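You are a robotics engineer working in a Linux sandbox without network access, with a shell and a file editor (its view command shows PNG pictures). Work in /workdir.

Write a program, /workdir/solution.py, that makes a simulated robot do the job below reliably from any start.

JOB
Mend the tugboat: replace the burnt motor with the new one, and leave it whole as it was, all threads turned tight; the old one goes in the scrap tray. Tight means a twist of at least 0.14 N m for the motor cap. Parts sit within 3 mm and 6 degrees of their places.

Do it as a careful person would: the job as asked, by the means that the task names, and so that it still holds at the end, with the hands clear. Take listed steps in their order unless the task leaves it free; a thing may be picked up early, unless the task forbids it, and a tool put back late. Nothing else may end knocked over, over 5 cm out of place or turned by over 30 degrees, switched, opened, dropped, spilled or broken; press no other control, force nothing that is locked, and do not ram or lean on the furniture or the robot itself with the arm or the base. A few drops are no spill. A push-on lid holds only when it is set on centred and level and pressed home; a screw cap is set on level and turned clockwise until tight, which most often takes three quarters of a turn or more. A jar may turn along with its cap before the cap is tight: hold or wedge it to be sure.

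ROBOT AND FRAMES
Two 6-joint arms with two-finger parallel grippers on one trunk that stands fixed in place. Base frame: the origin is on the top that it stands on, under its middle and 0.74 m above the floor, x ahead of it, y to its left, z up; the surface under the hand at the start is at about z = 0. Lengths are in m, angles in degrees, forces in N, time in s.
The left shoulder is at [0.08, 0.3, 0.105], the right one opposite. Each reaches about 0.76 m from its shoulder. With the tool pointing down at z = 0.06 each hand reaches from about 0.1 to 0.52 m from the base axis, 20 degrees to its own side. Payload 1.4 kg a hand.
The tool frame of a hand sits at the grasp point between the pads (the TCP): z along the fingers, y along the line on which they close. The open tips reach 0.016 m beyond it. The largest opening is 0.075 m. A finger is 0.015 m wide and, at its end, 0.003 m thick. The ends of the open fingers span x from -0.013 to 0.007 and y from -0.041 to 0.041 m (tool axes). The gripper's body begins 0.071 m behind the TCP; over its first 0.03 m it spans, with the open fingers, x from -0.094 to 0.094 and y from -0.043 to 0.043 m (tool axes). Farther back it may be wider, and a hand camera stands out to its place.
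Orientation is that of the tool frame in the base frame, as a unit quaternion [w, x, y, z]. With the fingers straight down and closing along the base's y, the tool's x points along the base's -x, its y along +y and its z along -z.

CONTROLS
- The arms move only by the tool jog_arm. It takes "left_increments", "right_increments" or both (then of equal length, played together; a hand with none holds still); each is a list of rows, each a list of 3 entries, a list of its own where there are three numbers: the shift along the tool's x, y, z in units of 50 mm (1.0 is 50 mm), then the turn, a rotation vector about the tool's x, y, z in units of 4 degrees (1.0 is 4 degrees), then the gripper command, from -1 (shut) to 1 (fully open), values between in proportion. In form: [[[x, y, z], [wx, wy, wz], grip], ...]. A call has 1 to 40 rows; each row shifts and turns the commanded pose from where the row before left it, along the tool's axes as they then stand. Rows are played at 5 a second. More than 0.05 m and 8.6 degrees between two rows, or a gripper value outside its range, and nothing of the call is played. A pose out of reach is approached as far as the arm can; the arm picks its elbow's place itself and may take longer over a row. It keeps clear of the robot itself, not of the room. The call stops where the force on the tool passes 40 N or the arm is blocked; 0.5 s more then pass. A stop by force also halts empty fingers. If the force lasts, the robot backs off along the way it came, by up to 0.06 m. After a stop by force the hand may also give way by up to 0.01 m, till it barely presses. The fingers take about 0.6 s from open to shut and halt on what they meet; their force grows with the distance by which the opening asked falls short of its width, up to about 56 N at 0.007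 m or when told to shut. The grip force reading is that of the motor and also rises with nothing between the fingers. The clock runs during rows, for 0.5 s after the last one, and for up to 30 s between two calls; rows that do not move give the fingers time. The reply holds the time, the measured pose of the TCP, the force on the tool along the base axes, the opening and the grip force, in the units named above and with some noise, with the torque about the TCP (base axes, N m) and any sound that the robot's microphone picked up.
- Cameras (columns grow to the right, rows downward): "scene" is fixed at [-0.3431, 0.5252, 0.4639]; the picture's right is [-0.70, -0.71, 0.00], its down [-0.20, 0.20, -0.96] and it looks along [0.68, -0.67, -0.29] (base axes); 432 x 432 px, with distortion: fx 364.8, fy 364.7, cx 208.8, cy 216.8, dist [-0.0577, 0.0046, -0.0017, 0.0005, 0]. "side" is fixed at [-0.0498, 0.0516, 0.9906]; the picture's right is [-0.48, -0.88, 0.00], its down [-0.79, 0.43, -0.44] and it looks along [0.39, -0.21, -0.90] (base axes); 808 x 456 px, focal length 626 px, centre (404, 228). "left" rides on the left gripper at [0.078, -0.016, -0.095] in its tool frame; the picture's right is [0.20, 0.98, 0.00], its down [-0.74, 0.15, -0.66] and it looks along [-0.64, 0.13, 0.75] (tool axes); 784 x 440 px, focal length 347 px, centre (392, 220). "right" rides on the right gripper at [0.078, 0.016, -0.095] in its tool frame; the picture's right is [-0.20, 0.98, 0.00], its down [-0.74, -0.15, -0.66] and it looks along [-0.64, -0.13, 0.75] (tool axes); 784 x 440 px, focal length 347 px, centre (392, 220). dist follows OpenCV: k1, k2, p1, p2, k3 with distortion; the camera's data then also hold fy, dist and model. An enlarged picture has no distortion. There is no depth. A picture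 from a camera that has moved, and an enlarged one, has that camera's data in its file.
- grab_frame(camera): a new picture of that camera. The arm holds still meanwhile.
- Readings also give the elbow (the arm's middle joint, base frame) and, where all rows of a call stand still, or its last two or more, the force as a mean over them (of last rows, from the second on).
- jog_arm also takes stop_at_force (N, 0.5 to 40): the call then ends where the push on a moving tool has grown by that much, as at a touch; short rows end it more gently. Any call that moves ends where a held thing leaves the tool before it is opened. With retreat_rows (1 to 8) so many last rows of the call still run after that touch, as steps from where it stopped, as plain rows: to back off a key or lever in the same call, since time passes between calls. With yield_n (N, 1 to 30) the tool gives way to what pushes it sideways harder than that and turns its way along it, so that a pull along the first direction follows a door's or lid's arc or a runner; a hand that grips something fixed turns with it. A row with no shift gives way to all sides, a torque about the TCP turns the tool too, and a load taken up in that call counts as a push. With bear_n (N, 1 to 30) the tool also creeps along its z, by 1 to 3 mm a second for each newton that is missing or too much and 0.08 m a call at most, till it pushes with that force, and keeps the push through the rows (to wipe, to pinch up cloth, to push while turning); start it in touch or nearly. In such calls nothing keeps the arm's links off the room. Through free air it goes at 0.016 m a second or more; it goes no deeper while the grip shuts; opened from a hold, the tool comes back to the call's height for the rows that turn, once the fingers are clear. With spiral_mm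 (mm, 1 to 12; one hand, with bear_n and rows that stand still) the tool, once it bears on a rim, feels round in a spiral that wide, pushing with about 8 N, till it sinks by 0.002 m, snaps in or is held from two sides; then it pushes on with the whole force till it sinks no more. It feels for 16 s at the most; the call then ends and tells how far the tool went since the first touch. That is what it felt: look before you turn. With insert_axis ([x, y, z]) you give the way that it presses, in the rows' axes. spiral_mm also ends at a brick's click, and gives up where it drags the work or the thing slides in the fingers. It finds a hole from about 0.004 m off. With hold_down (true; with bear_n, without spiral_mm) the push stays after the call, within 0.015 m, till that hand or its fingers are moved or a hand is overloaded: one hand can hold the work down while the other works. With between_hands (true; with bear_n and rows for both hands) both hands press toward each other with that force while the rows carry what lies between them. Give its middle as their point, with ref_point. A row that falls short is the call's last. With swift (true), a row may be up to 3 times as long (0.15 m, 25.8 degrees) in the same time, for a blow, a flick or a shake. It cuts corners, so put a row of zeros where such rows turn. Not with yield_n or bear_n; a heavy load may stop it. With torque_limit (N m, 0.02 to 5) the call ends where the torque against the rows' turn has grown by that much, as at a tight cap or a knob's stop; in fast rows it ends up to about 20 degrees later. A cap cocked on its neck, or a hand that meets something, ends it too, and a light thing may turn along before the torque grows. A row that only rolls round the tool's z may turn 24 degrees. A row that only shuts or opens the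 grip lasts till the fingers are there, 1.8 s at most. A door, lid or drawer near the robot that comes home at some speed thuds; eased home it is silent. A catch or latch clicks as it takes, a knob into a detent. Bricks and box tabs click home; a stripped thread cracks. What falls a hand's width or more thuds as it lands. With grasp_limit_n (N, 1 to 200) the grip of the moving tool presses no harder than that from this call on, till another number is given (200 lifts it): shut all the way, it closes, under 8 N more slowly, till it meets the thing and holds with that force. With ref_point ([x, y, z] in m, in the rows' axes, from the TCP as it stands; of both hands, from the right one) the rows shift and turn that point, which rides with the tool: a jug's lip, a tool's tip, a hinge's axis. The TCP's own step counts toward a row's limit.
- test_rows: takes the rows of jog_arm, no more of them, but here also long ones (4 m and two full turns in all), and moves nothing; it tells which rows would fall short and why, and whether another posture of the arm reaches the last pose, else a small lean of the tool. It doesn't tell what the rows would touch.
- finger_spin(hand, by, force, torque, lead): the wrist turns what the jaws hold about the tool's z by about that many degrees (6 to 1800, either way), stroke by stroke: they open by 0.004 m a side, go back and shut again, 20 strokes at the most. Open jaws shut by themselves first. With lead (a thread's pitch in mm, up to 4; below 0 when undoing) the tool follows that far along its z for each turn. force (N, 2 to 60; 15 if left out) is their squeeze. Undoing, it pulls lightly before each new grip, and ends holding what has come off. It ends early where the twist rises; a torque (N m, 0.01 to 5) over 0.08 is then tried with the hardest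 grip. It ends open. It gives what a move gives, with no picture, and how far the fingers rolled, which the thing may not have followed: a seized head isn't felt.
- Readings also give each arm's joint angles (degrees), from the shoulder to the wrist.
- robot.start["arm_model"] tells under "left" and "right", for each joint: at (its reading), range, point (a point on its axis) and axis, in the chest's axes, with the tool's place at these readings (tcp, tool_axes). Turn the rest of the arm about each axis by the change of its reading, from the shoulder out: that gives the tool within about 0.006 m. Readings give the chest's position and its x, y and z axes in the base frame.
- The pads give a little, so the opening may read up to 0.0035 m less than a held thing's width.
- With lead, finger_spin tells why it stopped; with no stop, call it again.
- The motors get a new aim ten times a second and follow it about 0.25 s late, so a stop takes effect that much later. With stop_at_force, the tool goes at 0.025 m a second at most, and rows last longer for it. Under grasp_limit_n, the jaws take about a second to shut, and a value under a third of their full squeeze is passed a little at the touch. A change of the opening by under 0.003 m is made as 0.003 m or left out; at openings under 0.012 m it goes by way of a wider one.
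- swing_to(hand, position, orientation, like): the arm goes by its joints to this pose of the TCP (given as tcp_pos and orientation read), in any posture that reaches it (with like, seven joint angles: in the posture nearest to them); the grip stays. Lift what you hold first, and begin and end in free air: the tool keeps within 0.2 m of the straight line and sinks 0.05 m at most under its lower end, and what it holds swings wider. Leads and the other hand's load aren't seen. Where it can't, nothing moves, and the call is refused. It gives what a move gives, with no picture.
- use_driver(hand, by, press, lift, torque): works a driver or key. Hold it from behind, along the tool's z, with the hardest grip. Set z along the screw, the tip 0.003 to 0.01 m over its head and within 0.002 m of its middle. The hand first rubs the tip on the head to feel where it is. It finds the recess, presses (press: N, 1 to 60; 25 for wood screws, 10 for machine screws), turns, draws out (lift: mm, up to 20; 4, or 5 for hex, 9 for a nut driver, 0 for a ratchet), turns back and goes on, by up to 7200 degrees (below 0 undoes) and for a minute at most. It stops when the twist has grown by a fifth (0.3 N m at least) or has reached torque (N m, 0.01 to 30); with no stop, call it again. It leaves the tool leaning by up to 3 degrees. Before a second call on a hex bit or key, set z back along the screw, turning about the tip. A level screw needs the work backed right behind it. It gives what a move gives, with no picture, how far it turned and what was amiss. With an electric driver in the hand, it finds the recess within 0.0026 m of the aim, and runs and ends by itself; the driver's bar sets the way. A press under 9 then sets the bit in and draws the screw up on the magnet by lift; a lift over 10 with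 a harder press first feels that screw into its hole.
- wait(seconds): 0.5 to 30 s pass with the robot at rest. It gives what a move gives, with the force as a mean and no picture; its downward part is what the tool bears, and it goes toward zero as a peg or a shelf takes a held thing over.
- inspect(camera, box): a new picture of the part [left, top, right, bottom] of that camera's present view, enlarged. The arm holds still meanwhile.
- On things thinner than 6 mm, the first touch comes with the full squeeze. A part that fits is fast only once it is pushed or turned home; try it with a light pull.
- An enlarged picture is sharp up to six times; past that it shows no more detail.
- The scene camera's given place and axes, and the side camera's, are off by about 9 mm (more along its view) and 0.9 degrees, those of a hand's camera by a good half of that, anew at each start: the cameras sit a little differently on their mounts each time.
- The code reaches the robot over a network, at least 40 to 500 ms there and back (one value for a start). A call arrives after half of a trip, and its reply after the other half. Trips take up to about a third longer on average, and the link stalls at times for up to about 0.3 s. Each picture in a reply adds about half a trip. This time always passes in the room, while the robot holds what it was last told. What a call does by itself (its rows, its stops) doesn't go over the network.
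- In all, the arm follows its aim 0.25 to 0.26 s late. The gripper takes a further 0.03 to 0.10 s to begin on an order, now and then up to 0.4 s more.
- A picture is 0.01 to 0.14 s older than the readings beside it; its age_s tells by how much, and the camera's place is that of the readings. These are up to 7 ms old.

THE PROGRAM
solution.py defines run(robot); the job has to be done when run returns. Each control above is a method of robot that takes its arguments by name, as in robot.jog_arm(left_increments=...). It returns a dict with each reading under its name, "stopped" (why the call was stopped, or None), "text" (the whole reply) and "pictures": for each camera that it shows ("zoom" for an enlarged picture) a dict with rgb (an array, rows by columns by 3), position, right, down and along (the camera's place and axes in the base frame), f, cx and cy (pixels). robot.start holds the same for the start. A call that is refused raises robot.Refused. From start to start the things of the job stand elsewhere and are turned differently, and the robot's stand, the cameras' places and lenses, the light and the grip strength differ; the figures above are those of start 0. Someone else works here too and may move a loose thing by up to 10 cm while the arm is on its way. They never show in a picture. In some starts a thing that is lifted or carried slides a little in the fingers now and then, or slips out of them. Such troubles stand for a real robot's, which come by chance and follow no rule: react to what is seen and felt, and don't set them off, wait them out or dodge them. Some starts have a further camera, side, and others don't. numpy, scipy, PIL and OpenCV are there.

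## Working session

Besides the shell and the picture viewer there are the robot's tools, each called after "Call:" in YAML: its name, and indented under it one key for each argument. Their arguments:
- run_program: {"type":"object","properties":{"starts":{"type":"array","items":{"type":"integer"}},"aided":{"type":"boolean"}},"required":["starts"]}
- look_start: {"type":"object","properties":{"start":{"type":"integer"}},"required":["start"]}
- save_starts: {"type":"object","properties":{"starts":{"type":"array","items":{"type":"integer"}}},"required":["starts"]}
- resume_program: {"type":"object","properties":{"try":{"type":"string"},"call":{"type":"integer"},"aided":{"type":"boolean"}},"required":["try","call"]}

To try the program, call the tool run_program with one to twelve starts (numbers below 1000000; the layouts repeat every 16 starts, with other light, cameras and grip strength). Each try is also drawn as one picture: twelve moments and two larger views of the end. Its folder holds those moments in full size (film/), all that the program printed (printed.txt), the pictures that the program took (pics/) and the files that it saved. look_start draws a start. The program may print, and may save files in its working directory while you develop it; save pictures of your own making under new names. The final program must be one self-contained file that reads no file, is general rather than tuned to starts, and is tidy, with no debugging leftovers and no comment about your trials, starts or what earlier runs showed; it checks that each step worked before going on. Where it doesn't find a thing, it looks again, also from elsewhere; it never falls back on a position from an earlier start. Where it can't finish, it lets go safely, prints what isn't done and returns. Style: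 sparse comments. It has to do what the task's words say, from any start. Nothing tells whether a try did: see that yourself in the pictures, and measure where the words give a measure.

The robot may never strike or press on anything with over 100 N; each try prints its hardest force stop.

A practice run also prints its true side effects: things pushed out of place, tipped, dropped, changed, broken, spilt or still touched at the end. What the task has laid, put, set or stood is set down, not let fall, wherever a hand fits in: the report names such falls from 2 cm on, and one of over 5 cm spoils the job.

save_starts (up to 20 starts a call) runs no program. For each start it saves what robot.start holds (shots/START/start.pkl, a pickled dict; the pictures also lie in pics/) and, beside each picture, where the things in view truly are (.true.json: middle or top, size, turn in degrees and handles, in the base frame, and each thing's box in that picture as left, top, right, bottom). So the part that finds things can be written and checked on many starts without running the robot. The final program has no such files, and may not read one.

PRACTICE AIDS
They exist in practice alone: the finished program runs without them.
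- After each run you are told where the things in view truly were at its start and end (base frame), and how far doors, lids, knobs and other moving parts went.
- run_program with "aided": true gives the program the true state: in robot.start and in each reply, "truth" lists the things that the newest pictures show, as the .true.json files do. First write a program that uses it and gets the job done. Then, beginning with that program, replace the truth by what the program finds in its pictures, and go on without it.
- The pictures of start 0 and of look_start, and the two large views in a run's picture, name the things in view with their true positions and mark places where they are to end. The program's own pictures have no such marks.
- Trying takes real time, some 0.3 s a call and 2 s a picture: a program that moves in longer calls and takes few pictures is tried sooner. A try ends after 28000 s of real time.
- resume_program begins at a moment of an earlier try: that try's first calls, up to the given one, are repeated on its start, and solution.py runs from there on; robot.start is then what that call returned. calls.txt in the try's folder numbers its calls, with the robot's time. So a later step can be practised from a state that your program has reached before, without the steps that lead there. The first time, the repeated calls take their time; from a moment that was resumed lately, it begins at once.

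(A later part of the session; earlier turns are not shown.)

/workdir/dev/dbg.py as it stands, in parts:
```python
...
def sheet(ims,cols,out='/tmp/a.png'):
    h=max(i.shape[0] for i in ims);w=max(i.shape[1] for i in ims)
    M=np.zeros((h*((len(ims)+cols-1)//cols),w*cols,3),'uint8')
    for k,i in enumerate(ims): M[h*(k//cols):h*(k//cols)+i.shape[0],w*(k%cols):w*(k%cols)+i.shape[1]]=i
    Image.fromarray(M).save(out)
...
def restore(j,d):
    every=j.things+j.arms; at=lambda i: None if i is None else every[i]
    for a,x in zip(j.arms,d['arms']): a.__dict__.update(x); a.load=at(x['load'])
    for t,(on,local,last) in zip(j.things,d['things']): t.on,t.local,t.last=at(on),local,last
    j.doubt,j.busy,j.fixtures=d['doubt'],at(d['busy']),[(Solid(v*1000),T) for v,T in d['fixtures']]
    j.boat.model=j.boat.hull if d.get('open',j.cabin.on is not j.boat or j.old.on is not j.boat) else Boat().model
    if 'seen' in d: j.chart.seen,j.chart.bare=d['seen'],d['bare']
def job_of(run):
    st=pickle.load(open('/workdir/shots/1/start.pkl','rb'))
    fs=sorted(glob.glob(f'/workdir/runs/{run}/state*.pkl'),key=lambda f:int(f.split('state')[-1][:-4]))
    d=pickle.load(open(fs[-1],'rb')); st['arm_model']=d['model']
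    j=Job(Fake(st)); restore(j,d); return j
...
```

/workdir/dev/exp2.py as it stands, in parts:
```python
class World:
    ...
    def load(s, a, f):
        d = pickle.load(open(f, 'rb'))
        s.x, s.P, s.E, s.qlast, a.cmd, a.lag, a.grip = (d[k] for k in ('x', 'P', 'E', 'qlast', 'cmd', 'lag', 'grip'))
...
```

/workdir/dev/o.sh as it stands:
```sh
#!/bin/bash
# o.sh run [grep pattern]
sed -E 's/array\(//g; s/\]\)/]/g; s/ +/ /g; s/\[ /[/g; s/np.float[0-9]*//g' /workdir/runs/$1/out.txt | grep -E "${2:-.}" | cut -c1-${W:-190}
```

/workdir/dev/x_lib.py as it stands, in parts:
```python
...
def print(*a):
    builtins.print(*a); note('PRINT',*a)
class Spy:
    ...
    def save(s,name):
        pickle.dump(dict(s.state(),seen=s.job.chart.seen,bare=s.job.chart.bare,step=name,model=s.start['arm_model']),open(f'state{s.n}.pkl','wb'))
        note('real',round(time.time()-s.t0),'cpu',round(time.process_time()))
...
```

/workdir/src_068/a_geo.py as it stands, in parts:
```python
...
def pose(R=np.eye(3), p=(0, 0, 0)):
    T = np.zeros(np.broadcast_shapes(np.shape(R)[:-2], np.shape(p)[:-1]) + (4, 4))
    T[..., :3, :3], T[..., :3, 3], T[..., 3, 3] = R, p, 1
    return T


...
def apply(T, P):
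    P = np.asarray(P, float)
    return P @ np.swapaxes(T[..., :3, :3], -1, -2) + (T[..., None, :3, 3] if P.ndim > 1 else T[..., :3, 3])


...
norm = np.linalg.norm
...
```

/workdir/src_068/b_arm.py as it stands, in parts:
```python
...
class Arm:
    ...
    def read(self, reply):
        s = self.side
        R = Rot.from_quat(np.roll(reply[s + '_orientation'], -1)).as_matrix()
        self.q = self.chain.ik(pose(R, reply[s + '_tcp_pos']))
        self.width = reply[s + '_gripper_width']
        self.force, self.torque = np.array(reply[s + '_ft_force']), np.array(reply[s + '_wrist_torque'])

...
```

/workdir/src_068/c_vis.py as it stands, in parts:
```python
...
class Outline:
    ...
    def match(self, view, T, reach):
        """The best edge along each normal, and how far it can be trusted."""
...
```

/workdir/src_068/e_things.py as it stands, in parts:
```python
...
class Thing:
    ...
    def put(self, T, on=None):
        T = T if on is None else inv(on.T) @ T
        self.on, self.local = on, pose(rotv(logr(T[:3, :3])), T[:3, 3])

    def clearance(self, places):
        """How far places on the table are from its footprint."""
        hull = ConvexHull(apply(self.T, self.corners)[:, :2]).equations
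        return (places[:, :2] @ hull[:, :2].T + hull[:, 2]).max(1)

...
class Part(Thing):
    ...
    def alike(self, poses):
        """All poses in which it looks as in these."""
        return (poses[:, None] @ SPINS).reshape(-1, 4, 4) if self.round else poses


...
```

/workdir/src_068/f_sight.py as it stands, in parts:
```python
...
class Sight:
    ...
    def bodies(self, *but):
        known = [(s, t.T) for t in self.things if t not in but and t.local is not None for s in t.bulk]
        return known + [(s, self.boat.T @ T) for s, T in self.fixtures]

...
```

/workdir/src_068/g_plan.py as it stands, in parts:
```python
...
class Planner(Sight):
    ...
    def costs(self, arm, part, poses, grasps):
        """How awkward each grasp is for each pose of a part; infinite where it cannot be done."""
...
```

```bash
cd /workdir; ls runs/069_start203 | head -30; cat runs/069_start203/printed.txt | head; W=200 dev/o.sh 069_start203 | sed -n '/screw the cap/,$p' | head -120
```

```text
calls.txt
film
film.png
log.pkl
out.txt
pics
printed.txt
solution.py
state0.pkl
state213.pkl
state24.pkl
state253.pkl
state287.pkl
state454.pkl
state494.pkl
state55.pkl
The tugboat is mended.
[287] STEP screw the cap on tight
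[287] real 579 cpu 59
[287] choose cap right 0 0 2.1 1.2 1
[291] see cap 0.8 84 [2.4 -0.4 1.5 -0.8 -1.4 -1. ]
[293] see cap 0.83 88 [0.3 -0.3 -0.3 1.4 2. 0.1]
[293] steer cap [0.32 -1.6 0.23] 0.6
[295] see cap 0.89 93 [0.5 -0.1 0.1 -1.1 8.1 0.5]
[295] steer cap [-0.25 -0.55 -0.79] 0.7
[296] clasp cap 0.038 0.0396
[298] measure cap 0.86 64 [0.6 -0.1 0.3 -0.7 23.6 1.9]
[298] target cap 1.2 [397.05 -15.72 55.98]
[300] see boat 0.81 383 [0.4 1. 0.8 -0.3 2.8 -2.8]
[301] measure cap 0.88 65 [0.1 0. -0. -2.3 5. 1.6]
[303] see boat 0.83 399 [-1.1 -0.5 0.7 0.5 3. 0.5]
[304] measure cap 0.85 63 [-0. -0. -0.1 -1.5 7.5 1. ]
[304] steer cap [0.24 1. 6.95] 1.4
[306] see boat 0.8 386 [-0.4 0.1 -0.3 1.3 -1.7 0.6]
[307] measure cap 0.86 64 [0.2 -0. 0. -1.8 -12.1 2.2]
[307] steer cap [-0.33 -0.15 -2.55] 1.1
[309] see boat 0.84 399 [0.5 0.2 -0. -0.2 0.5 -1. ]
[310] measure cap 0.85 63 [-0.1 -0. 0. -1.5 3.2 1.1]
[310] steer cap [1.66 0.6 -2.42] 0.2
[312] see boat 0.82 404 [0. 0.2 -0.4 -1.1 0.6 0.3]
[313] measure cap 0.85 64 [0.1 -0. -0.2 -0.5 6.3 1.4]
[313] steer cap [-1.64 -0.44 -6.46] 0.5
[315] see boat 0.85 416 [-0.2 -0.5 -0.6 -0.1 -2. -0.4]
[316] measure cap 0.85 64 [0.2 -0. -0. -0.5 -10.6 1.1]
[316] insert cap [0. 0.] [-0.76 1.18] 11.0 [3.2 1.2 7.2]
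[318] see boat 0.85 427 [-0.4 -0.2 0.3 0.8 0.2 -1. ]
[319] measure cap 0.86 64 [-0.5 0. 0.3 -4.9 29.3 2.7]
[319] insert cap [0.53 -0.82] [0.2 -0.13] 6.2 [0.7 -1.2 5.1]
[321] see boat 0.86 433 [0. 0.1 -0.2 0.1 -0.4 0.7]
[322] measure cap 0.83 63 [0.3 -0.1 -0.2 -2.7 -3.6 1.2]
[322] insert cap lowered 6.3 [1.6 0.1 8.1]
[326] see boat 0.77 330 [-0. -0.1 0.6 -0.6 2. 0.2]
[327] measure cap 0.83 89 [-0.5 -0. -0.9 -6.5 5.7 -0.7]
[327] seated cap [-0.51 -0.04 6.23 -6.48 5.68 -0.66]
[327] stroke 4.8 right -20.0 [50 210]
[330] see boat 0.85 347 [1. 0.7 0.6 3. 1.9 0. ]
[331] measure cap 0.86 92 [-0.1 -0.2 -0.1 0.7 6.1 0.1]
[332] miss [0.11 -1.65 -0.12 -0.03 -0.09 0.28]
[333] see boat 0.73 332 [-0.7 -0.7 0.8 2.6 -0.4 2.4]
[334] measure cap 0.88 92 [0. -0.1 -0. 5.4 2.3 -0.2]
[334] steer cap [-0.87 2.51 13.25] 1.8
[336] see boat 0.81 333 [0.4 0.7 0. 1.5 -0.5 -1.7]
[337] measure cap 0.83 88 [-0.1 0.1 -0. 0.6 1.4 0.6]
[337] steer cap [3.2 0.85 -0.62] 0.2
[339] see boat 0.83 345 [-0.6 -0.4 -0.4 -0.9 0.7 0.6]
[340] measure cap 0.85 90 [-0.1 -0.1 0.1 -2.2 4.4 -0.1]
[340] steer cap [-1.4 0.07 -4.05] 0.9
[342] see boat 0.72 328 [0.4 0.7 0.1 1.3 -0.3 -1.8]
[343] measure cap 0.87 91 [0.1 0.1 0.1 6. 5.6 -0.9]
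[343] steer cap [-0. -0.01 -1.72] 0.1
[344] clasp cap 0.0383 0.0399
[345] stroked -1 180 6.2 [-0.02 0.15 0.16] [8.6 5.5 6.7] [-1.5 0.1 -2.2]
[346] stroked -1 145 6.2 [-0.02 0.08 0.14] [8.2 4. 5.4] [-1.6 0.4 -2.2]
[347] stroked -1 110 6.2 [-0.09 0.05 0.14] [-6.1 -7.1 -0.2] [-0.4 1.2 -1.7]
[348] stroked -1 80 6.2 [-0.09 0.09 0.14] [-7.5 -7.7 0.2] [0.2 0.6 -2.1]
[349] stroked -1 50 6.2 [-0.34 0.49 0.17] [-6.8 -8.2 -0.1] [0.8 -0.1 -2.2]
[354] see boat 0.72 327 [-0.6 -0.6 -0.4 0. -0.6 1.1]
[355] measure cap 0.87 91 [0.1 0. 0.2 9.6 16.8 -0.2]
[355] steer cap [-1.4 -0.23 -1.9 ] 0.6
[357] see boat 0.71 326 [-0.1 0.4 0.3 1.3 1.6 0.4]
[358] measure cap 0.82 86 [-0.1 -0. 0.1 4.4 0.6 -0.4]
[358] steer cap [-1.38 0.62 0.8 ] 0.2
[360] see boat 0.71 328 [0.1 -0.2 0. -0.2 -0.3 0.4]
[361] measure cap 0.83 87 [0. 0. -0.1 0.8 -1.1 -0.6]
[361] steer cap [-0.45 -0.03 2.53] 0.2
[363] see boat 0.7 319 [-0.4 -0.2 0.1 0.2 0.2 1. ]
[364] measure cap 0.83 87 [-0.1 -0.1 0.1 -0.4 0.5 -0.5]
[364] steer cap [-0.18 -0.35 0.8 ] 0.4
[365] clasp cap 0.0383 0.0398
[366] stroked -1 180 5.4 [0.11 0.1 0.15] [8.7 5.5 5.7] [-0.3 -0.7 1.1]
[367] stroked -1 145 5.4 [-0.01 0.11 0.13] [6.3 4.2 2.9] [-0.9 -0.5 1. ]
[368] stroked -1 110 5.4 [-0.02 0.07 0.18] [-7.1 -8.5 -0.2] [-0.2 0.1 1.5]
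[369] stroked -1 80 5.4 [-0.29 0.06 0.13] [-6.4 -8. 0.3] [-0.2 -0.1 1.7]
[370] stroked -1 50 5.4 [-0.28 0.38 0.13] [-5.3 -8.1 -0.7] [0.3 -1.1 1.7]
[375] see boat 0.71 327 [0.2 -0.2 -0.4 -1.1 -1.3 -0.8]
[376] measure cap 0.86 90 [-0. 0. -0.1 15. -1.2 0.3]
[376] steer cap [0.5 0.47 -0.89] 0.4
[377] clasp cap 0.0383 0.0402
[378] stroked -1 180 4.3 [0.05 -0.03 0.15] [8.4 4.2 7.4] [-0.7 -0.7 -1.2]
[379] stroked -1 145 4.3 [-0.05 -0.08 0.14] [6.9 5. 6.2] [-1.2 -0.4 -1.1]
[380] stroked -1 110 4.3 [0.13 -0.02 0.18] [-8.5 -8.7 -0.6] [-0.9 0.2 -0.6]
[381] stroked -1 80 4.3 [-0.22 0.21 0.17] [-6. -9.1 -0.2] [-0.4 0.2 -0.5]
[382] stroked -1 50 4.3 [0.14 0. 0.15] [-7.6 -9.5 0.2] [-0.1 -0.1 -0.6]
[387] see boat 0.71 321 [-0. 0.5 0.3 1.4 0.7 -0.3]
[388] measure cap 0.88 92 [-0.2 -0.1 0.2 6.7 15.6 -1.4]
[388] steer cap [-1.53 0.34 -0.57] 0.3
[390] see boat 0.69 315 [-0.2 -0.5 0.4 -0.8 0.9 0.3]
[391] measure cap 0.91 96 [-0.3 -0. 0. -2.8 0.1 0.4]
[391] steer cap [0.33 0.44 5.22] 0.7
[393] see boat 0.7 317 [-0. -0. -0.2 0.2 -0. 0.9]
[394] measure cap 0.89 93 [0. 0. 0. -2.7 4.3 -0.8]
[394] steer cap [-1.94 0.28 3.86] 0.2
[396] see boat 0.71 329 [0.3 0.4 0.3 0.9 -1.1 -1.2]
[397] measure cap 0.87 91 [-0.1 0. 0. 7.4 1.8 0. ]
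[397] steer cap [1.04 -0.25 1.04] 0.6
[398] clasp cap 0.038 0.0397
[399] stroked -1 180 3.7 [0.01 0.23 0.19] [9.7 6.2 4.9] [-0.7 -0.5 1. ]
[400] stroked -1 145 3.7 [-0.2 0.35 0.19] [9.3 5.6 4.4] [-1.2 0. 0.9]
[401] stroked -1 110 3.7 [-0.14 -0.01 0.17] [-7.2 -7.9 0.2] [-0.6 0.4 1.7]
[402] stroked -1 80 3.7 [-0.25 0.16 0.12] [-3.6 -6. -0.5] [-0.1 0.6 1.4]
[403] stroked -1 50 3.7 [-0.32 0.49 0.11] [-5.1 -7.4 0.3] [0.2 -0.6 1.4]
[408] see boat 0.7 326 [-0.1 -0.2 -0.2 -0.6 -0.2 -0.3]
[409] measure cap 0.83 87 [-0. -0. -0.2 6.8 10.7 -0.6]
[409] steer cap [0.28 0.54 0.11] 0.3
[410] clasp cap 0.0383 0.0397
[411] stroked -1 180 2.6 [0.03 0.26 0.12] [9.9 4.5 6.6] [-0.1 -0.7 -0.2]
[412] stroked -1 145 2.6 [-0.01 0.16 0.16] [8. 5.2 5.5] [-0.7 -0.3 0.1]
[413] stroked -1 110 2.6 [0.01 0.09 0.16] [-6.9 -8.4 -1. ] [0.1 0.1 0.7]
[414] stroked -1 80 2.6 [0. 0.09 0.18] [-6.9 -9.4 1.3] [0.1 0.3 0.5]
[415] stroked -1 50 2.6 [-0.04 0.15 0.09] [-6.1 -7.4 0.6] [0.7 -0.2 0.4]
[420] see boat 0.7 318 [-0.4 0.1 -0.1 0.8 0.2 1.7]
[421] measure cap 0.83 87 [-0.1 -0. 0.1 10.7 2.2 -0.4]
[421] steer cap [-1.45 0.56 1.58] 0.3
[423] see boat 0.7 322 [0.1 0.1 0.1 -0.1 -0.1 0.6]
[424] measure cap 0.85 89 [-0.1 0. 0. 3. 0.9 -0.2]
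[424] steer cap [1.14 -1.91 -0.93] 0.4
[426] see boat 0.72 325 [0.1 -0.4 -0.2 -0.8 -0.4 0.5]
```

```bash
cd /workdir; W=200 dev/o.sh 069_start203 | sed -n '/^\[426\]/,$p' | grep -v "see boat" | head -70; cat > /tmp/t.py <<'EOF'
exec(open('/workdir/dev/dbg.py').read())
j=job_of('069_start203')
d=pickle.load(open('/workdir/runs/069_start203/state253.pkl','rb')); restore(j,d); print(d['step'])
print(j.boat.T[:3,3]*1e3)
for s,T in j.fixtures: 
    P=apply(j.boat.T@T,s.v); print(P.min(0)*1e3,P.max(0)*1e3)
im=np.stack([j.chart.seen*120+j.chart.bare*135]*3,-1).astype('uint8')[::-1]
Image.fromarray(cv2.resize(im,None,fx=3,fy=3,interpolation=0)).save('/tmp/a.png')
EOF
python3 /tmp/t.py
```

```text
[427] measure cap 0.83 87 [0.1 0.1 -0. -3.5 6. 0.3]
[427] steer cap [-2.18 0.65 -2.08] 0.3
[430] measure cap 0.86 90 [-0.1 -0.1 0.1 2.2 -1.8 0.1]
[430] steer cap [1.89 -0.91 1.98] 0.3
[433] measure cap 0.81 85 [-0.2 0.1 0. -6. 0.2 -0.6]
[433] steer cap [-0.39 2.42 1.48] 0.3
[436] measure cap 0.85 89 [-0. -0. 0. 3.5 -1.7 0. ]
[436] steer cap [0.21 -2.41 -0.08] 0.2
[439] measure cap 0.87 91 [0.2 -0. -0.1 2.4 2. -0.4]
[439] steer cap [3.79 -1.6 4.98] 0.7
[442] measure cap 0.8 84 [-0.2 0. 0. -6.8 -3.9 1.1]
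[442] steer cap [-2.15 1.15 -0.85] 0.2
[445] measure cap 0.87 91 [0.2 -0.1 -0. 2.9 4.4 0.8]
[445] steer cap [-1.41 1.25 -3.1 ] 0.1
[446] miss [0.26 -0.17 -1.88 0.99 0.15 0.32]
[448] measure cap 0.85 88 [-0.1 0. -0. -0.5 -3.2 -0.3]
[448] steer cap [1.54 2.95 9.89] 0.9
[449] clasp cap 0.04 0.0397
[450] stroked -1 180 1.8 [-0.05 0.25 1.23] [12. 5.4 1.9] [2.1 -0.5 8.1]
[454] measure cap 0.83 90 [-0.3 0.2 0.2 8.3 2. -1. ]
[454] seated cap 1.8039534139212485
[454] STEP put the cabin back
[454] real 823 cpu 77
[454] choose cabin right 0 6 1.2 0.3 1
[457] see cabin 0.99 278 [0.2 0. -1.6 -1.3 -4.2 -3.5]
[459] see cabin 0.98 300 [-0.3 0.4 -0.5 1.5 0.1 -0. ]
[459] steer cabin [-0.02 -1.93 -4.14] 0.6
[461] see cabin 0.99 309 [0.1 -0.4 0.1 1.2 -1. 0.7]
[461] steer cabin [0.54 1.31 -2.6 ] 0.1
[463] see cabin 0.85 334 [-0.1 -0. -0.3 1.9 -0.7 -0.4]
[463] steer cabin [-0.66 -0.77 -0.25] 0.4
[464] clasp cabin 0.0525 0.0542
[466] measure cabin 0.88 324 [1.2 0.1 -0.6 -0.1 1.5 -1.9]
[466] target cabin 1.1 [396.51 -16.27 43.98]
[469] measure cabin 0.85 304 [0.8 -0.1 3. 7. -36.6 0.5]
[472] measure cabin 0.83 297 [0. 0. -0.1 -1.4 -1.1 0.3]
[472] steer cabin [2.56 0.5 1.4 ] 0.7
[475] measure cabin 0.81 287 [-0.2 -0.1 0.5 3.5 2.9 0.2]
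[475] steer cabin [-1.72 -0.57 3.69] 0.6
[478] measure cabin 0.82 291 [0. 0. -0.1 -0.6 -0.7 -0.4]
[478] steer cabin [-1.25 0.67 2.23] 0.4
[481] measure cabin 0.79 250 [0. -0. 0. 0.2 1.4 0.3]
[481] insert cabin [0. 0.] [-0.57 0.29] 0.5 [5. 2.5 4. ]
[484] measure cabin 0.79 251 [-0. -0. -0. -0.3 0.7 -0.1]
[484] insert cabin lowered 0.5 [4.5 2.8 5.8]
[485] press 14 [3.6 2.9 13.8] [-0.11 -0.01 -0.04] 
[486] press 18 [-0.1 0.3 14.8] [0.04 -0.02 -0.02] 
[487] press 22 [1.5 1.6 20.1] [-0.01 0.04 -0.04] 
[488] robot: heard: snap
[488] press 26 [2.2 1.2 22.9] [0.29 -0.23 -0.05] heard: snap
[493] measure cabin 0.97 262 [-0.7 -0.2 -0.1 -4.2 -3.9 -0.7]
[493] seated cabin [-0.73 -0.19 -0.92 -4.19 -3.87 -0.69]
[493] PRINT The tugboat is mended.
[494] real 879 cpu 83
put the new motor in
[397.58 -16.42  -0.02]
[ 508.57 -426.92   -0.11] [717.32 378.98 267.2 ]
[537.98 347.97   0.14] [728.16 881.11 267.36]
[ 515.92 -921.84   -0.27] [ 706.11 -388.69  266.95]
[-518.18 -932.21   -0.57] [1288.76 -500.72  900.08]
[259.78 111.33  -0.02] [299.   181.98  14.02]
```

View /workdir/runs/068_start203/pics/271_left.png

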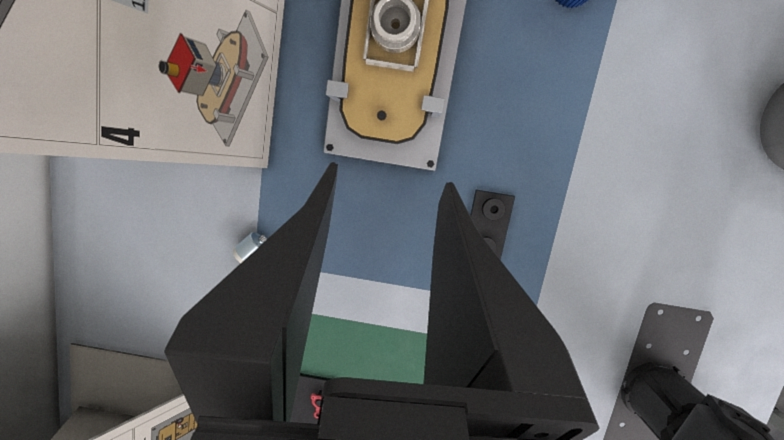

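```bash
cd /workdir; cat > /tmp/s.py <<'EOF'
import glob,re,numpy as np
num=lambda s:[float(x) for x in re.findall(r'-?\d+\.?\d*(?:e-?\d+)?',s)]
rows=[];N=[];M=[]
for f in sorted(glob.glob('/workdir/runs/0[4-6]*/out.txt')):
    if int(f.split('/')[-2][:3])<46: continue
    L=open(f).read().split('\n'); last=None;n=0;W=[];st=None;tq=[]
    for l in L:
        b=l.split('] ',1)[-1]
        if b.startswith('steer'): last=num(b[b.index('['):]); n+=1
        elif b.startswith('clasp'):
            if last: M.append((np.linalg.norm(np.array(last[:3])*[1,1,.7]),last,n,b.split()[1],f.split('/')[-2]))
            n=0
            if 'cap' in b: W.append(num(b)[0]); st=last; tq=[]
        elif b.startswith('stroked -1'): tq.append(num(b)[5])
        elif re.match(r'seated cap -?\d',b): print(f.split('/')[-2],'h %.1f'%num(b)[0],'w %.1f med %.1f'%(W[-1]*1e3,np.median(W)*1e3),'miss',st[:3],'tq',tq)
M.sort(key=lambda m:-m[0]); print(len(M)); 
for m in M[:25]: print(m)
EOF
python3 /tmp/s.py
```

```text
046_start100 h 0.5 w 38.3 med 38.3 miss [0.63, 0.44, 0.98] tq [0.14, 0.17, 0.33, 0.52]
046_start101 h 0.4 w 38.1 med 38.4 miss [-1.04, -0.38, 0.57] tq [0.12, 0.34, 0.65]
046_start102 h 0.5 w 38.5 med 38.5 miss [-0.73, 0.26, -1.29] tq [0.15, 0.13, 0.29, 0.53]
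046_start103 h 0.2 w 38.2 med 38.2 miss [0.47, -1.15, 0.76] tq [0.13, 0.13, 0.29, 0.42, 0.47]
046_start104 h -0.0 w 38.1 med 38.5 miss [-1.01, 0.41, -0.15] tq [0.12, 0.15, 0.33, 0.54]
046_start105 h 0.3 w 38.4 med 38.4 miss [-0.48, 0.38, -1.23] tq [0.13, 0.16, 0.37, 0.72]
046_start106 h 0.2 w 38.4 med 38.2 miss [-0.05, 0.39, -0.27] tq [0.12, 0.09, 0.36, 0.67]
046_start107 h 0.3 w 38.2 med 38.2 miss [-0.12, -0.63, -1.04] tq [0.13, 0.17, 0.25, 0.69]
046_start108 h 0.4 w 38.2 med 38.2 miss [-0.11, -1.2, 0.23] tq [0.12, 0.15, 0.32, 0.38]
046_start109 h 0.2 w 38.2 med 38.2 miss [0.89, -0.99, 0.59] tq [0.09, 0.17, 0.38, 0.53]
047_start110 h 0.5 w 38.5 med 38.5 miss [0.04, 0.81, 0.67] tq [0.11, 0.16, 0.37, 0.49]
047_start111 h 0.1 w 38.4 med 38.4 miss [0.47, 0.68, 0.08] tq [0.11, 0.16, 0.3, 0.62]
047_start112 h 0.5 w 38.4 med 38.4 miss [-1.15, -0.67, -0.14] tq [0.15, 0.15, 0.38, 0.63]
047_start113 h 0.4 w 38.3 med 38.2 miss [-0.18, -0.34, 0.02] tq [0.09, 0.1, 0.33, 0.78]
047_start114 h 0.2 w 38.4 med 38.4 miss [-0.32, 0.29, 1.21] tq [0.13, 0.17, 0.33, 0.51]
047_start115 h 0.2 w 38.2 med 38.2 miss [0.11, 0.75, -0.43] tq [0.12, 0.13, 0.28, 0.61]
047_start116 h 0.3 w 38.3 med 38.3 miss [-0.83, 0.65, 0.27] tq [0.64]
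047_start117 h 0.5 w 38.2 med 38.4 miss [-0.75, 0.49, 0.3] tq [0.15, 0.34, 0.56]
047_start118 h 0.3 w 38.1 med 38.1 miss [0.9, -0.24, -0.75] tq [0.1, 0.14, 0.28, 0.55]
047_start119 h 0.3 w 38.3 med 38.3 miss [0.31, -0.15, -1.85] tq [0.11, 0.14, 0.34, 0.58]
047_start120 h 0.2 w 38.2 med 38.2 miss [0.42, -1.01, 0.4] tq [0.11, 0.16, 0.32, 0.49]
047_start121 h 0.1 w 38.1 med 38.4 miss [-0.43, 0.51, -0.11] tq [0.15, 0.14, 0.37, 0.51]
051_start122 h 0.2 w 38.2 med 38.2 miss [0.06, 0.54, -1.28] tq [0.14, 0.12, 0.36, 0.55]
051_start123 h 0.3 w 38.3 med 38.2 miss [0.18, -0.8, 0.15] tq [0.13, 0.19, 0.23, 0.63]
051_start124 h 0.1 w 38.2 med 38.2 miss [-0.13, -0.2, -1.12] tq [0.12, 0.17, 0.33, 0.44]
051_start125 h 0.3 w 38.2 med 38.4 miss [0.61, -0.6, -0.64] tq [0.1, 0.11, 0.31, 0.75]
051_start126 h 0.3 w 38.2 med 38.4 miss [0.42, -0.08, 1.33] tq [0.11, 0.18, 0.32, 0.49]
051_start127 h 0.1 w 38.4 med 38.4 miss [-1.63, 0.54, -0.49] tq [0.14, 0.15, 0.33, 0.6]
051_start128 h 0.5 w 38.1 med 38.4 miss [0.21, 0.92, -0.37] tq [0.16, 0.14, 0.36, 0.68]
051_start129 h 0.4 w 38.4 med 38.4 miss [0.05, -1.33, 0.17] tq [0.12, 0.14, 0.33, 0.81]
051_start130 h 0.1 w 38.4 med 38.4 miss [-0.03, -0.33, 0.78] tq [0.11, 0.14, 0.28, 0.68]
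051_start131 h 0.3 w 38.2 med 38.2 miss [0.36, 0.32, 0.68] tq [0.13, 0.14, 0.31, 0.55]
051_start136 h 0.5 w 38.5 med 38.3 miss [-0.57, 0.53, -0.9] tq [0.14, 0.13, 0.3, 0.57]
051_start152 h 0.3 w 38.4 med 38.4 miss [0.92, 0.34, 0.51] tq [0.12, 0.07, 0.27, 0.44, 0.37]
052_start132 h 0.3 w 38.2 med 38.2 miss [1.02, -0.38, 0.25] tq [0.72]
052_start133 h 0.4 w 38.2 med 38.2 miss [-0.51, -0.14, 0.13] tq [0.1, 0.34, 0.39]
052_start134 h 0.6 w 38.4 med 38.4 miss [-0.89, -0.33, -0.65] tq [0.15, 0.13, 0.31, 0.5]
052_start135 h 0.2 w 38.4 med 38.2 miss [0.19, 0.37, 0.5] tq [0.15, 0.15, 0.36, 0.49]
052_start137 h 0.4 w 38.4 med 38.3 miss [0.43, -0.03, 1.0] tq [0.15, 0.14, 0.32, 0.57]
052_start138 h 0.2 w 38.4 med 38.4 miss [0.1, -0.04, 0.23] tq [0.11, 0.13, 0.34, 0.61]
052_start139 h 0.4 w 38.2 med 38.2 miss [-0.54, -0.35, 0.72] tq [0.13, 0.17, 0.25, 0.85]
052_start140 h 0.5 w 38.2 med 38.2 miss [-0.13, -2.38, 0.26] tq [0.12, 0.14, 0.3, 0.77]
052_start141 h 0.4 w 38.4 med 38.4 miss [0.26, 0.13, 0.0] tq [0.14, 0.11, 0.34, 0.43]
052_start142 h 0.4 w 38.2 med 38.2 miss [-0.16, -0.18, 0.39] tq [0.12, 0.17, 0.34, 0.66]
052_start143 h 0.1 w 38.1 med 38.4 miss [-0.09, -0.76, 0.06] tq [0.13, 0.16, 0.34, 0.75]
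052_start144 h 0.4 w 38.2 med 38.2 miss [0.39, -0.46, -0.44] tq [0.15, 0.14, 0.31, 0.51]
054_start156 h 0.2 w 38.2 med 38.2 miss [1.31, 0.61, 0.28] tq [0.1, 0.16, 0.37, 0.77]
064_start160 h 0.3 w 38.2 med 38.2 miss [0.99, 0.51, 0.34] tq [0.18, 0.17, 0.31, 0.53]
064_start161 h 0.2 w 38.2 med 38.2 miss [-0.24, 0.02, -0.5] tq [0.12, 0.1, 0.3, 0.62]
064_start163 h 0.4 w 38.4 med 38.4 miss [-0.11, -1.05, 0.4] tq [0.09, 0.13, 0.27, 0.54]
064_start164 h 0.5 w 38.2 med 38.4 miss [-0.46, -0.26, 0.91] tq [0.09, 0.16, 0.19, 0.49]
064_start165 h 0.5 w 38.2 med 38.2 miss [-0.23, 0.66, -0.09] tq [0.11, 0.28, 0.68]
064_start166 h 0.5 w 38.4 med 38.3 miss [0.36, 0.22, 2.14] tq [0.15, 0.13, 0.32, 0.66]
064_start167 h 0.5 w 38.2 med 38.2 miss [-1.05, -0.76, 0.33] tq [0.13, 0.15, 0.33, 0.47]
064_start168 h 0.8 w 38.1 med 38.4 miss [0.03, 0.17, -0.23] tq [0.13, 0.12, 0.28, 0.57]
064_start169 h 0.3 w 38.2 med 38.2 miss [0.05, -0.6, 1.69] tq [0.11, 0.12, 0.37, 0.58]
064_start172 h 0.1 w 38.2 med 38.2 miss [0.0, -0.04, 0.43] tq [0.13, 0.15, 0.26, 0.66]
064_start175 h 0.4 w 38.4 med 38.4 miss [-0.37, -0.32, 0.3] tq [0.14, 0.14, 0.33, 0.47]
066_start170 h 0.0 w 38.4 med 38.2 miss [-0.31, -0.48, -0.25] tq [0.1, 0.15, 0.27, 0.65]
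066_start171 h 0.4 w 38.3 med 38.3 miss [0.08, -0.09, -2.02] tq [0.13, 0.14, 0.23, 0.66]
066_start173 h 0.2 w 38.4 med 38.4 miss [0.49, 0.58, -1.96] tq [0.1, 0.1, 0.29, 0.74]
066_start174 h 0.4 w 38.5 med 38.3 miss [-0.37, 0.37, -0.24] tq [0.14, 0.15, 0.33, 0.69]
066_start176 h 0.5 w 38.4 med 38.4 miss [0.74, 0.11, -0.08] tq [0.14, 0.18, 0.35, 0.5]
066_start177 h 0.3 w 38.2 med 38.2 miss [-0.25, 0.25, 0.08] tq [0.08, 0.13, 0.31, 0.7]
066_start178 h 0.8 w 38.3 med 38.3 miss [0.58, -0.68, -0.22] tq [0.09, 0.14, 0.34, 0.5]
066_start179 h 0.4 w 38.5 med 38.5 miss [0.36, 0.4, -1.01] tq [0.1, 0.13, 0.31, 0.61]
066_start180 h 0.5 w 38.2 med 38.2 miss [-0.14, 0.72, -2.51] tq [0.17, 0.14, 0.34, 0.49]
066_start181 h 0.4 w 38.4 med 38.4 miss [-0.73, 0.26, -0.73] tq [0.19, 0.31, 0.49]
066_start182 h 0.5 w 38.4 med 38.4 miss [-0.73, 0.15, -1.76] tq [0.11, 0.16, 0.36, 0.64]
066_start184 h 0.4 w 38.3 med 38.3 miss [1.18, 0.5, 0.18] tq [0.16, 0.13, 0.34, 0.54]
067_start183 h 0.5 w 38.2 med 38.2 miss [-0.14, 0.46, 0.21] tq [0.15, 0.14, 0.31, 0.63]
067_start185 h 0.1 w 38.2 med 38.3 miss [-0.61, -0.43, 0.06] tq [0.12, 0.15, 0.39, 0.63]
067_start186 h 0.2 w 38.4 med 38.4 miss [0.04, 0.44, -0.01] tq [0.12, 0.12, 0.4, 0.72]
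067_start187 h 0.4 w 38.3 med 38.2 miss [0.29, 0.76, -0.04] tq [0.15, 0.16, 0.28, 0.7]
067_start188 h 0.3 w 38.2 med 38.2 miss [-1.04, 0.59, -1.59] tq [0.13, 0.15, 0.34, 0.52]
067_start189 h 0.3 w 38.2 med 38.2 miss [0.23, -0.98, 1.33] tq [0.08, 0.13, 0.31, 0.78]
067_start190 h 0.3 w 38.4 med 38.3 miss [-0.59, 0.53, -0.44] tq [0.11, 0.12, 0.36, 0.64]
067_start191 h 0.3 w 38.4 med 38.4 miss [-0.81, -0.64, -0.27] tq [0.13, 0.14, 0.33, 0.39]
067_start192 h 0.3 w 38.2 med 38.2 miss [0.85, -0.21, 0.28] tq [0.12, 0.16, 0.32, 0.65]
067_start193 h 0.5 w 38.2 med 38.3 miss [0.75, 0.7, 0.82] tq [0.13, 0.14, 0.37, 0.57]
067_start194 h 0.2 w 38.4 med 38.2 miss [0.29, 1.6, 0.51] tq [0.15, 0.11, 0.33, 0.51]
067_start195 h 0.4 w 38.2 med 38.2 miss [-0.07, 0.9, -1.16] tq [0.17, 0.13, 0.31, 0.58]
069_start203 h 1.8 w 40.0 med 38.3 miss [1.54, 2.95, 9.89] tq [1.23]
1471
(np.float64(9.154993173126892), [1.77, 2.99, 12.1, 1.2], 13, 'burnt', '052_start141')
(np.float64(7.681277823383295), [1.54, 2.95, 9.89, 0.9], 10, 'cap', '069_start203')
(np.float64(5.157513354321053), [2.8, 1.75, 5.66, 0.5], 7, 'burnt', '046_start101')
(np.float64(3.985790887640745), [-0.37, 2.31, 4.61, 0.6], 12, 'new', '052_start135')
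(np.float64(3.5055099486380006), [-0.71, 1.19, -4.6, 0.7], 5, 'cap', '046_start101')
(np.float64(3.469345183172179), [-0.2, -1.24, -4.62, 0.6], 7, 'burnt', '046_start108')
(np.float64(3.1191955693736166), [2.24, -1.15, 2.63, 0.4], 5, 'cap', '046_start101')
(np.float64(2.6261294712942087), [-0.23, 0.65, -3.62, 0.4], 12, 'cap', '046_start107')
(np.float64(2.600730858816421), [0.02, -0.72, -3.57, 0.3], 8, 'cap', '046_start101')
(np.float64(2.572988340432191), [-1.59, 1.92, 0.91, 0.2], 5, 'cap', '046_start104')
(np.float64(2.505067064970517), [0.67, 0.95, 3.17, 0.6], 5, 'cap', '046_start107')
(np.float64(2.4099271773229995), [-1.24, 1.11, -2.49, 0.8], 9, 'cap', '066_start173')
(np.float64(2.3904861430261417), [-0.13, -2.38, 0.26, 0.4], 9, 'cap', '052_start140')
(np.float64(2.2101529358847545), [1.87, 0.07, 1.68, 0.3], 6, 'cabin', '046_start101')
(np.float64(2.176875972580891), [-1.74, 1.29, 0.31, 0.4], 5, 'cap', '046_start107')
(np.float64(2.1303417566202847), [1.53, -1.48, 0.12, 0.2], 12, 'cap', '051_start129')
(np.float64(2.1143436333765617), [1.18, -0.2, 2.49, 0.3], 5, 'cap', '046_start105')
(np.float64(2.0268263369119714), [0.72, 0.94, 2.35, 0.4], 7, 'burnt', '046_start101')
(np.float64(1.9947493576888302), [0.87, 0.53, -2.45, 0.3], 9, 'cap', '047_start119')
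(np.float64(1.988536145007176), [-1.48, 1.04, -1.18, 0.4], 9, 'burnt', '066_start173')
(np.float64(1.980389860608259), [-0.54, -1.51, -1.66, 0.4], 9, 'cap', '052_start139')
(np.float64(1.968127282469302), [0.65, 0.1, 2.65, 0.3], 10, 'cabin', '052_start139')
(np.float64(1.968025660401815), [-1.33, 1.44, 0.25, 0.1], 10, 'cap', '046_start100')
(np.float64(1.939819836995178), [0.36, 0.63, -2.57, 0.2], 8, 'cap', '064_start166')
(np.float64(1.937385867606141), [1.37, -0.18, 1.94, 0.4], 6, 'cap', '066_start184')
```

```bash
cd /workdir; cat dev/ed.py; grep -n "steer" src/*.py; sed -n '/def steer/,/def upright/p;/def turn/,/def persist/p' src/h_job.py; cat > /tmp/c.py <<'EOF'
exec(open('/workdir/dev/dbg.py').read()); QUIET=True
import sys
ims=[]
for run in sys.argv[1:]:
    j=job_of(run)
    for f in glob.glob(f'/workdir/runs/{run}/state*.pkl'):
        d=pickle.load(open(f,'rb'))
        if d['step']=='put the new motor in': restore(j,d)
    rng=np.random.default_rng(0); o=np.full((330,400,3),255,'uint8'); px=lambda p:(int(200-(p[1]-j.boat.T[1,3])*500),int(330-p[0]*500))
    for s,T in j.bodies(j.new):
        cv2.polylines(o,[cv2.convexHull(np.array([px(p) for p in apply(T,s.v)],'i4'))],True,(120,120,120),1)
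    for x in np.arange(0.05,0.63,0.025):
        for y in np.arange(-0.375,0.38,0.025)+j.boat.T[1,3]:
            p=np.array([x,y,0])
            if min(t.clearance(p[None])[0] for t in (j.boat,j.cabin,j.cap,j.tray))<0.014: continue
            T=pose(p=p)@j.new.rests[1+rng.integers(24)]; j.new.put(T)
            c=min(j.costs(a,j.new,j.new.alike(T[None]),j.new.grasps).min() for a in j.arms)
            cv2.circle(o,px(p),3,(0,170,0) if c<12 else (230,170,0) if c<np.inf else (255,0,0),-1)
    cv2.putText(o,run,(5,14),0,0.5,(0,0,0)); ims.append(o)
sheet(ims,3)
EOF
time python3 /tmp/c.py 069_start203 067_start183 067_start185 067_start190 067_start192 067_start194
```

```text
def sub(f,a,b,count=1):
    p='/workdir/src/'+f.replace('.py','')+'.py'; s=open(p).read()
    assert s.count(a)>=1,('missing',f,a[:60])
    assert count!=1 or s.count(a)==1,('many',f,a[:60])
    open(p,'w').write(s.replace(a,b))
def block(f,a,b,new):
    """replace from a up to (not including) b"""
    p='/workdir/src/'+f.replace('.py','')+'.py'; s=open(p).read(); i=s.index(a); k=s.index(b,i+1) if b else len(s)
    open(p,'w').write(s[:i]+new+s[k:])
src/h_job.py:97:    def steer(self, arm, thing, tool, tolerance, tries=10):
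src/h_job.py:106:            note('steer', thing.name, miss[:3] * 1e3, round(gap(arm.T, tool())[1], 1))
src/h_job.py:120:        self.steer(arm, part, tool(part.rise - 0.012), 0.003, 3)
src/h_job.py:121:        self.steer(arm, part, tool(0), 0.0014)
src/h_job.py:196:        self.steer(arm, part, tool(part.rise - 0.008), 0.003, 3)
src/h_job.py:197:        self.steer(arm, part, tool(part.rim + 0.004), 0.002, 2)
src/h_job.py:320:            self.steer(arm, cap, lambda: tool(angles[0], np.clip(cap.height, 0, cap.THREAD)), 0.0014)
    def steer(self, arm, thing, tool, tolerance, tries=10):
        """Brings the tool to the pose tool(), which each look at the thing corrects."""
        for limit in tolerance * 1.08 ** np.arange(tries):
            self.check_room(arm, thing, tool())
            arm.land(tool())
            if gap(arm.T, tool())[0] > (0.005 if arm.force[2] > 7 else 0.016):
                raise Mishap('something is in the way')
            self.watch(arm, thing)
            miss = (tool() @ inv(arm.T) - np.eye(4)) @ np.r_[thing.place, 1]
            note('steer', thing.name, miss[:3] * 1e3, round(gap(arm.T, tool())[1], 1))
            if norm(miss[:3] * [1, 1, 0.7]) < limit and gap(arm.T, tool())[1] < 1000 * limit + 0.5:
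                break

    def reach(self, arm, part, grasp):
        """Brings the open fingers down round a part."""
        def tool(height):
            return lambda: shift(z=height) @ self.upright(part) @ grasp

        arm.fingers(part.opening)
        self.go(arm, arm.ik(tool(part.rise)()))
        self.watch(arm, part, 0.012)
        if self.tray.contains(part.place):
            self.see(arm, self.tray, 0.008)
        self.steer(arm, part, tool(part.rise - 0.012), 0.003, 3)
        self.steer(arm, part, tool(0), 0.0014)

    def upright(self, part):
    def turn(self, sense):
        """Turns the cap stroke by stroke: off (1) until it can be lifted, or on (-1) until it stops
        and the fingers slide round it, which takes well over the twist that is asked. Tells whether it is down."""
        cap, (arm, grasp, angles) = self.cap, self.stroke()
        angles = angles[::sense]
        climb = (angles - angles[0]) / 360 * cap.PITCH

        def tool(angle, height):
            return self.boat.T @ pose(rz(angle), shift(z=height)[..., :3, 3]) @ cap.seat @ grasp

        cap.local, hard = pose(rz(angles[0]), cap.local[:3, 3]), 0
        self.reach(arm, cap, grasp)
        for _ in range(int(1.6 * cap.THREAD / abs(climb[-1])) + 2):
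            height = np.clip(cap.height, 0, cap.THREAD)
            self.clasp(arm, cap)
            for piece in np.array_split(np.arange(len(angles)), 1 if sense > 0 else len(angles) // 7 + 1):
                arm.follow(arm.ik(tool(angles[piece], height + climb[piece] + 0.002 * sense)), free=False)
                angle, end = angles[piece[-1]], np.clip(height + climb[piece[-1]], 0, cap.THREAD)
                hard = hard + 1 + (arm.torque[2] > 0.45) if sense < 0 and arm.torque[2] > 0.3 else 0
                note('stroked', sense, angle, round(cap.height * 1e3, 1), arm.torque, arm.force, (untwist(tool(angle, end), arm.T)[:3] * 1e3).round(1))
                if hard > 1:
                    break
            if sense > 0 and end > cap.THREAD - 0.0015:
                arm.line(tool(angle, end + 0.011), 0.004, free=False)
                rose = arm.T[2, 3] - tool(angle, end)[2, 3]
                note('pulled', rose * 1e3, arm.force)
                if rose > 0.005:
                    cap.local = pose(rz(angle)) @ cap.seat @ shift(z=end)
                    self.lift(arm, cap, grasp)
                    return False
            cap.local = pose(rz(angles[0])) @ cap.seat @ shift(z=end)
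            if hard > 1:
                self.let_go(arm, cap)
                self.watch(arm, cap)
                note('seated', 'cap', cap.height * 1e3)
                return cap.height < 0.003
            arm.line(tool(angle, end), free=False)
            arm.fingers(cap.opening)
            arm.follow(arm.ik(tool(angles[::-2], end)))
            self.steer(arm, cap, lambda: tool(angles[0], np.clip(cap.height, 0, cap.THREAD)), 0.0014)
        raise Mishap('the cap did not come off' if sense > 0 else 'the cap did not get tight')

    def take_cap_off(self):
        if self.cap.on is self.boat and self.cap.straight:
            self.turn(1)
        return self.carry(self.cap, None)

    def screw_cap_on(self):
        """A cap that jams on its way down is taken off, to be set on anew."""
        return self.carry(self.cap, self.boat) and (self.turn(-1) or self.turn(1))

    def persist(self, part, action):
real	0m56.937s
user	0m56.760s
sys	0m0.228s
```

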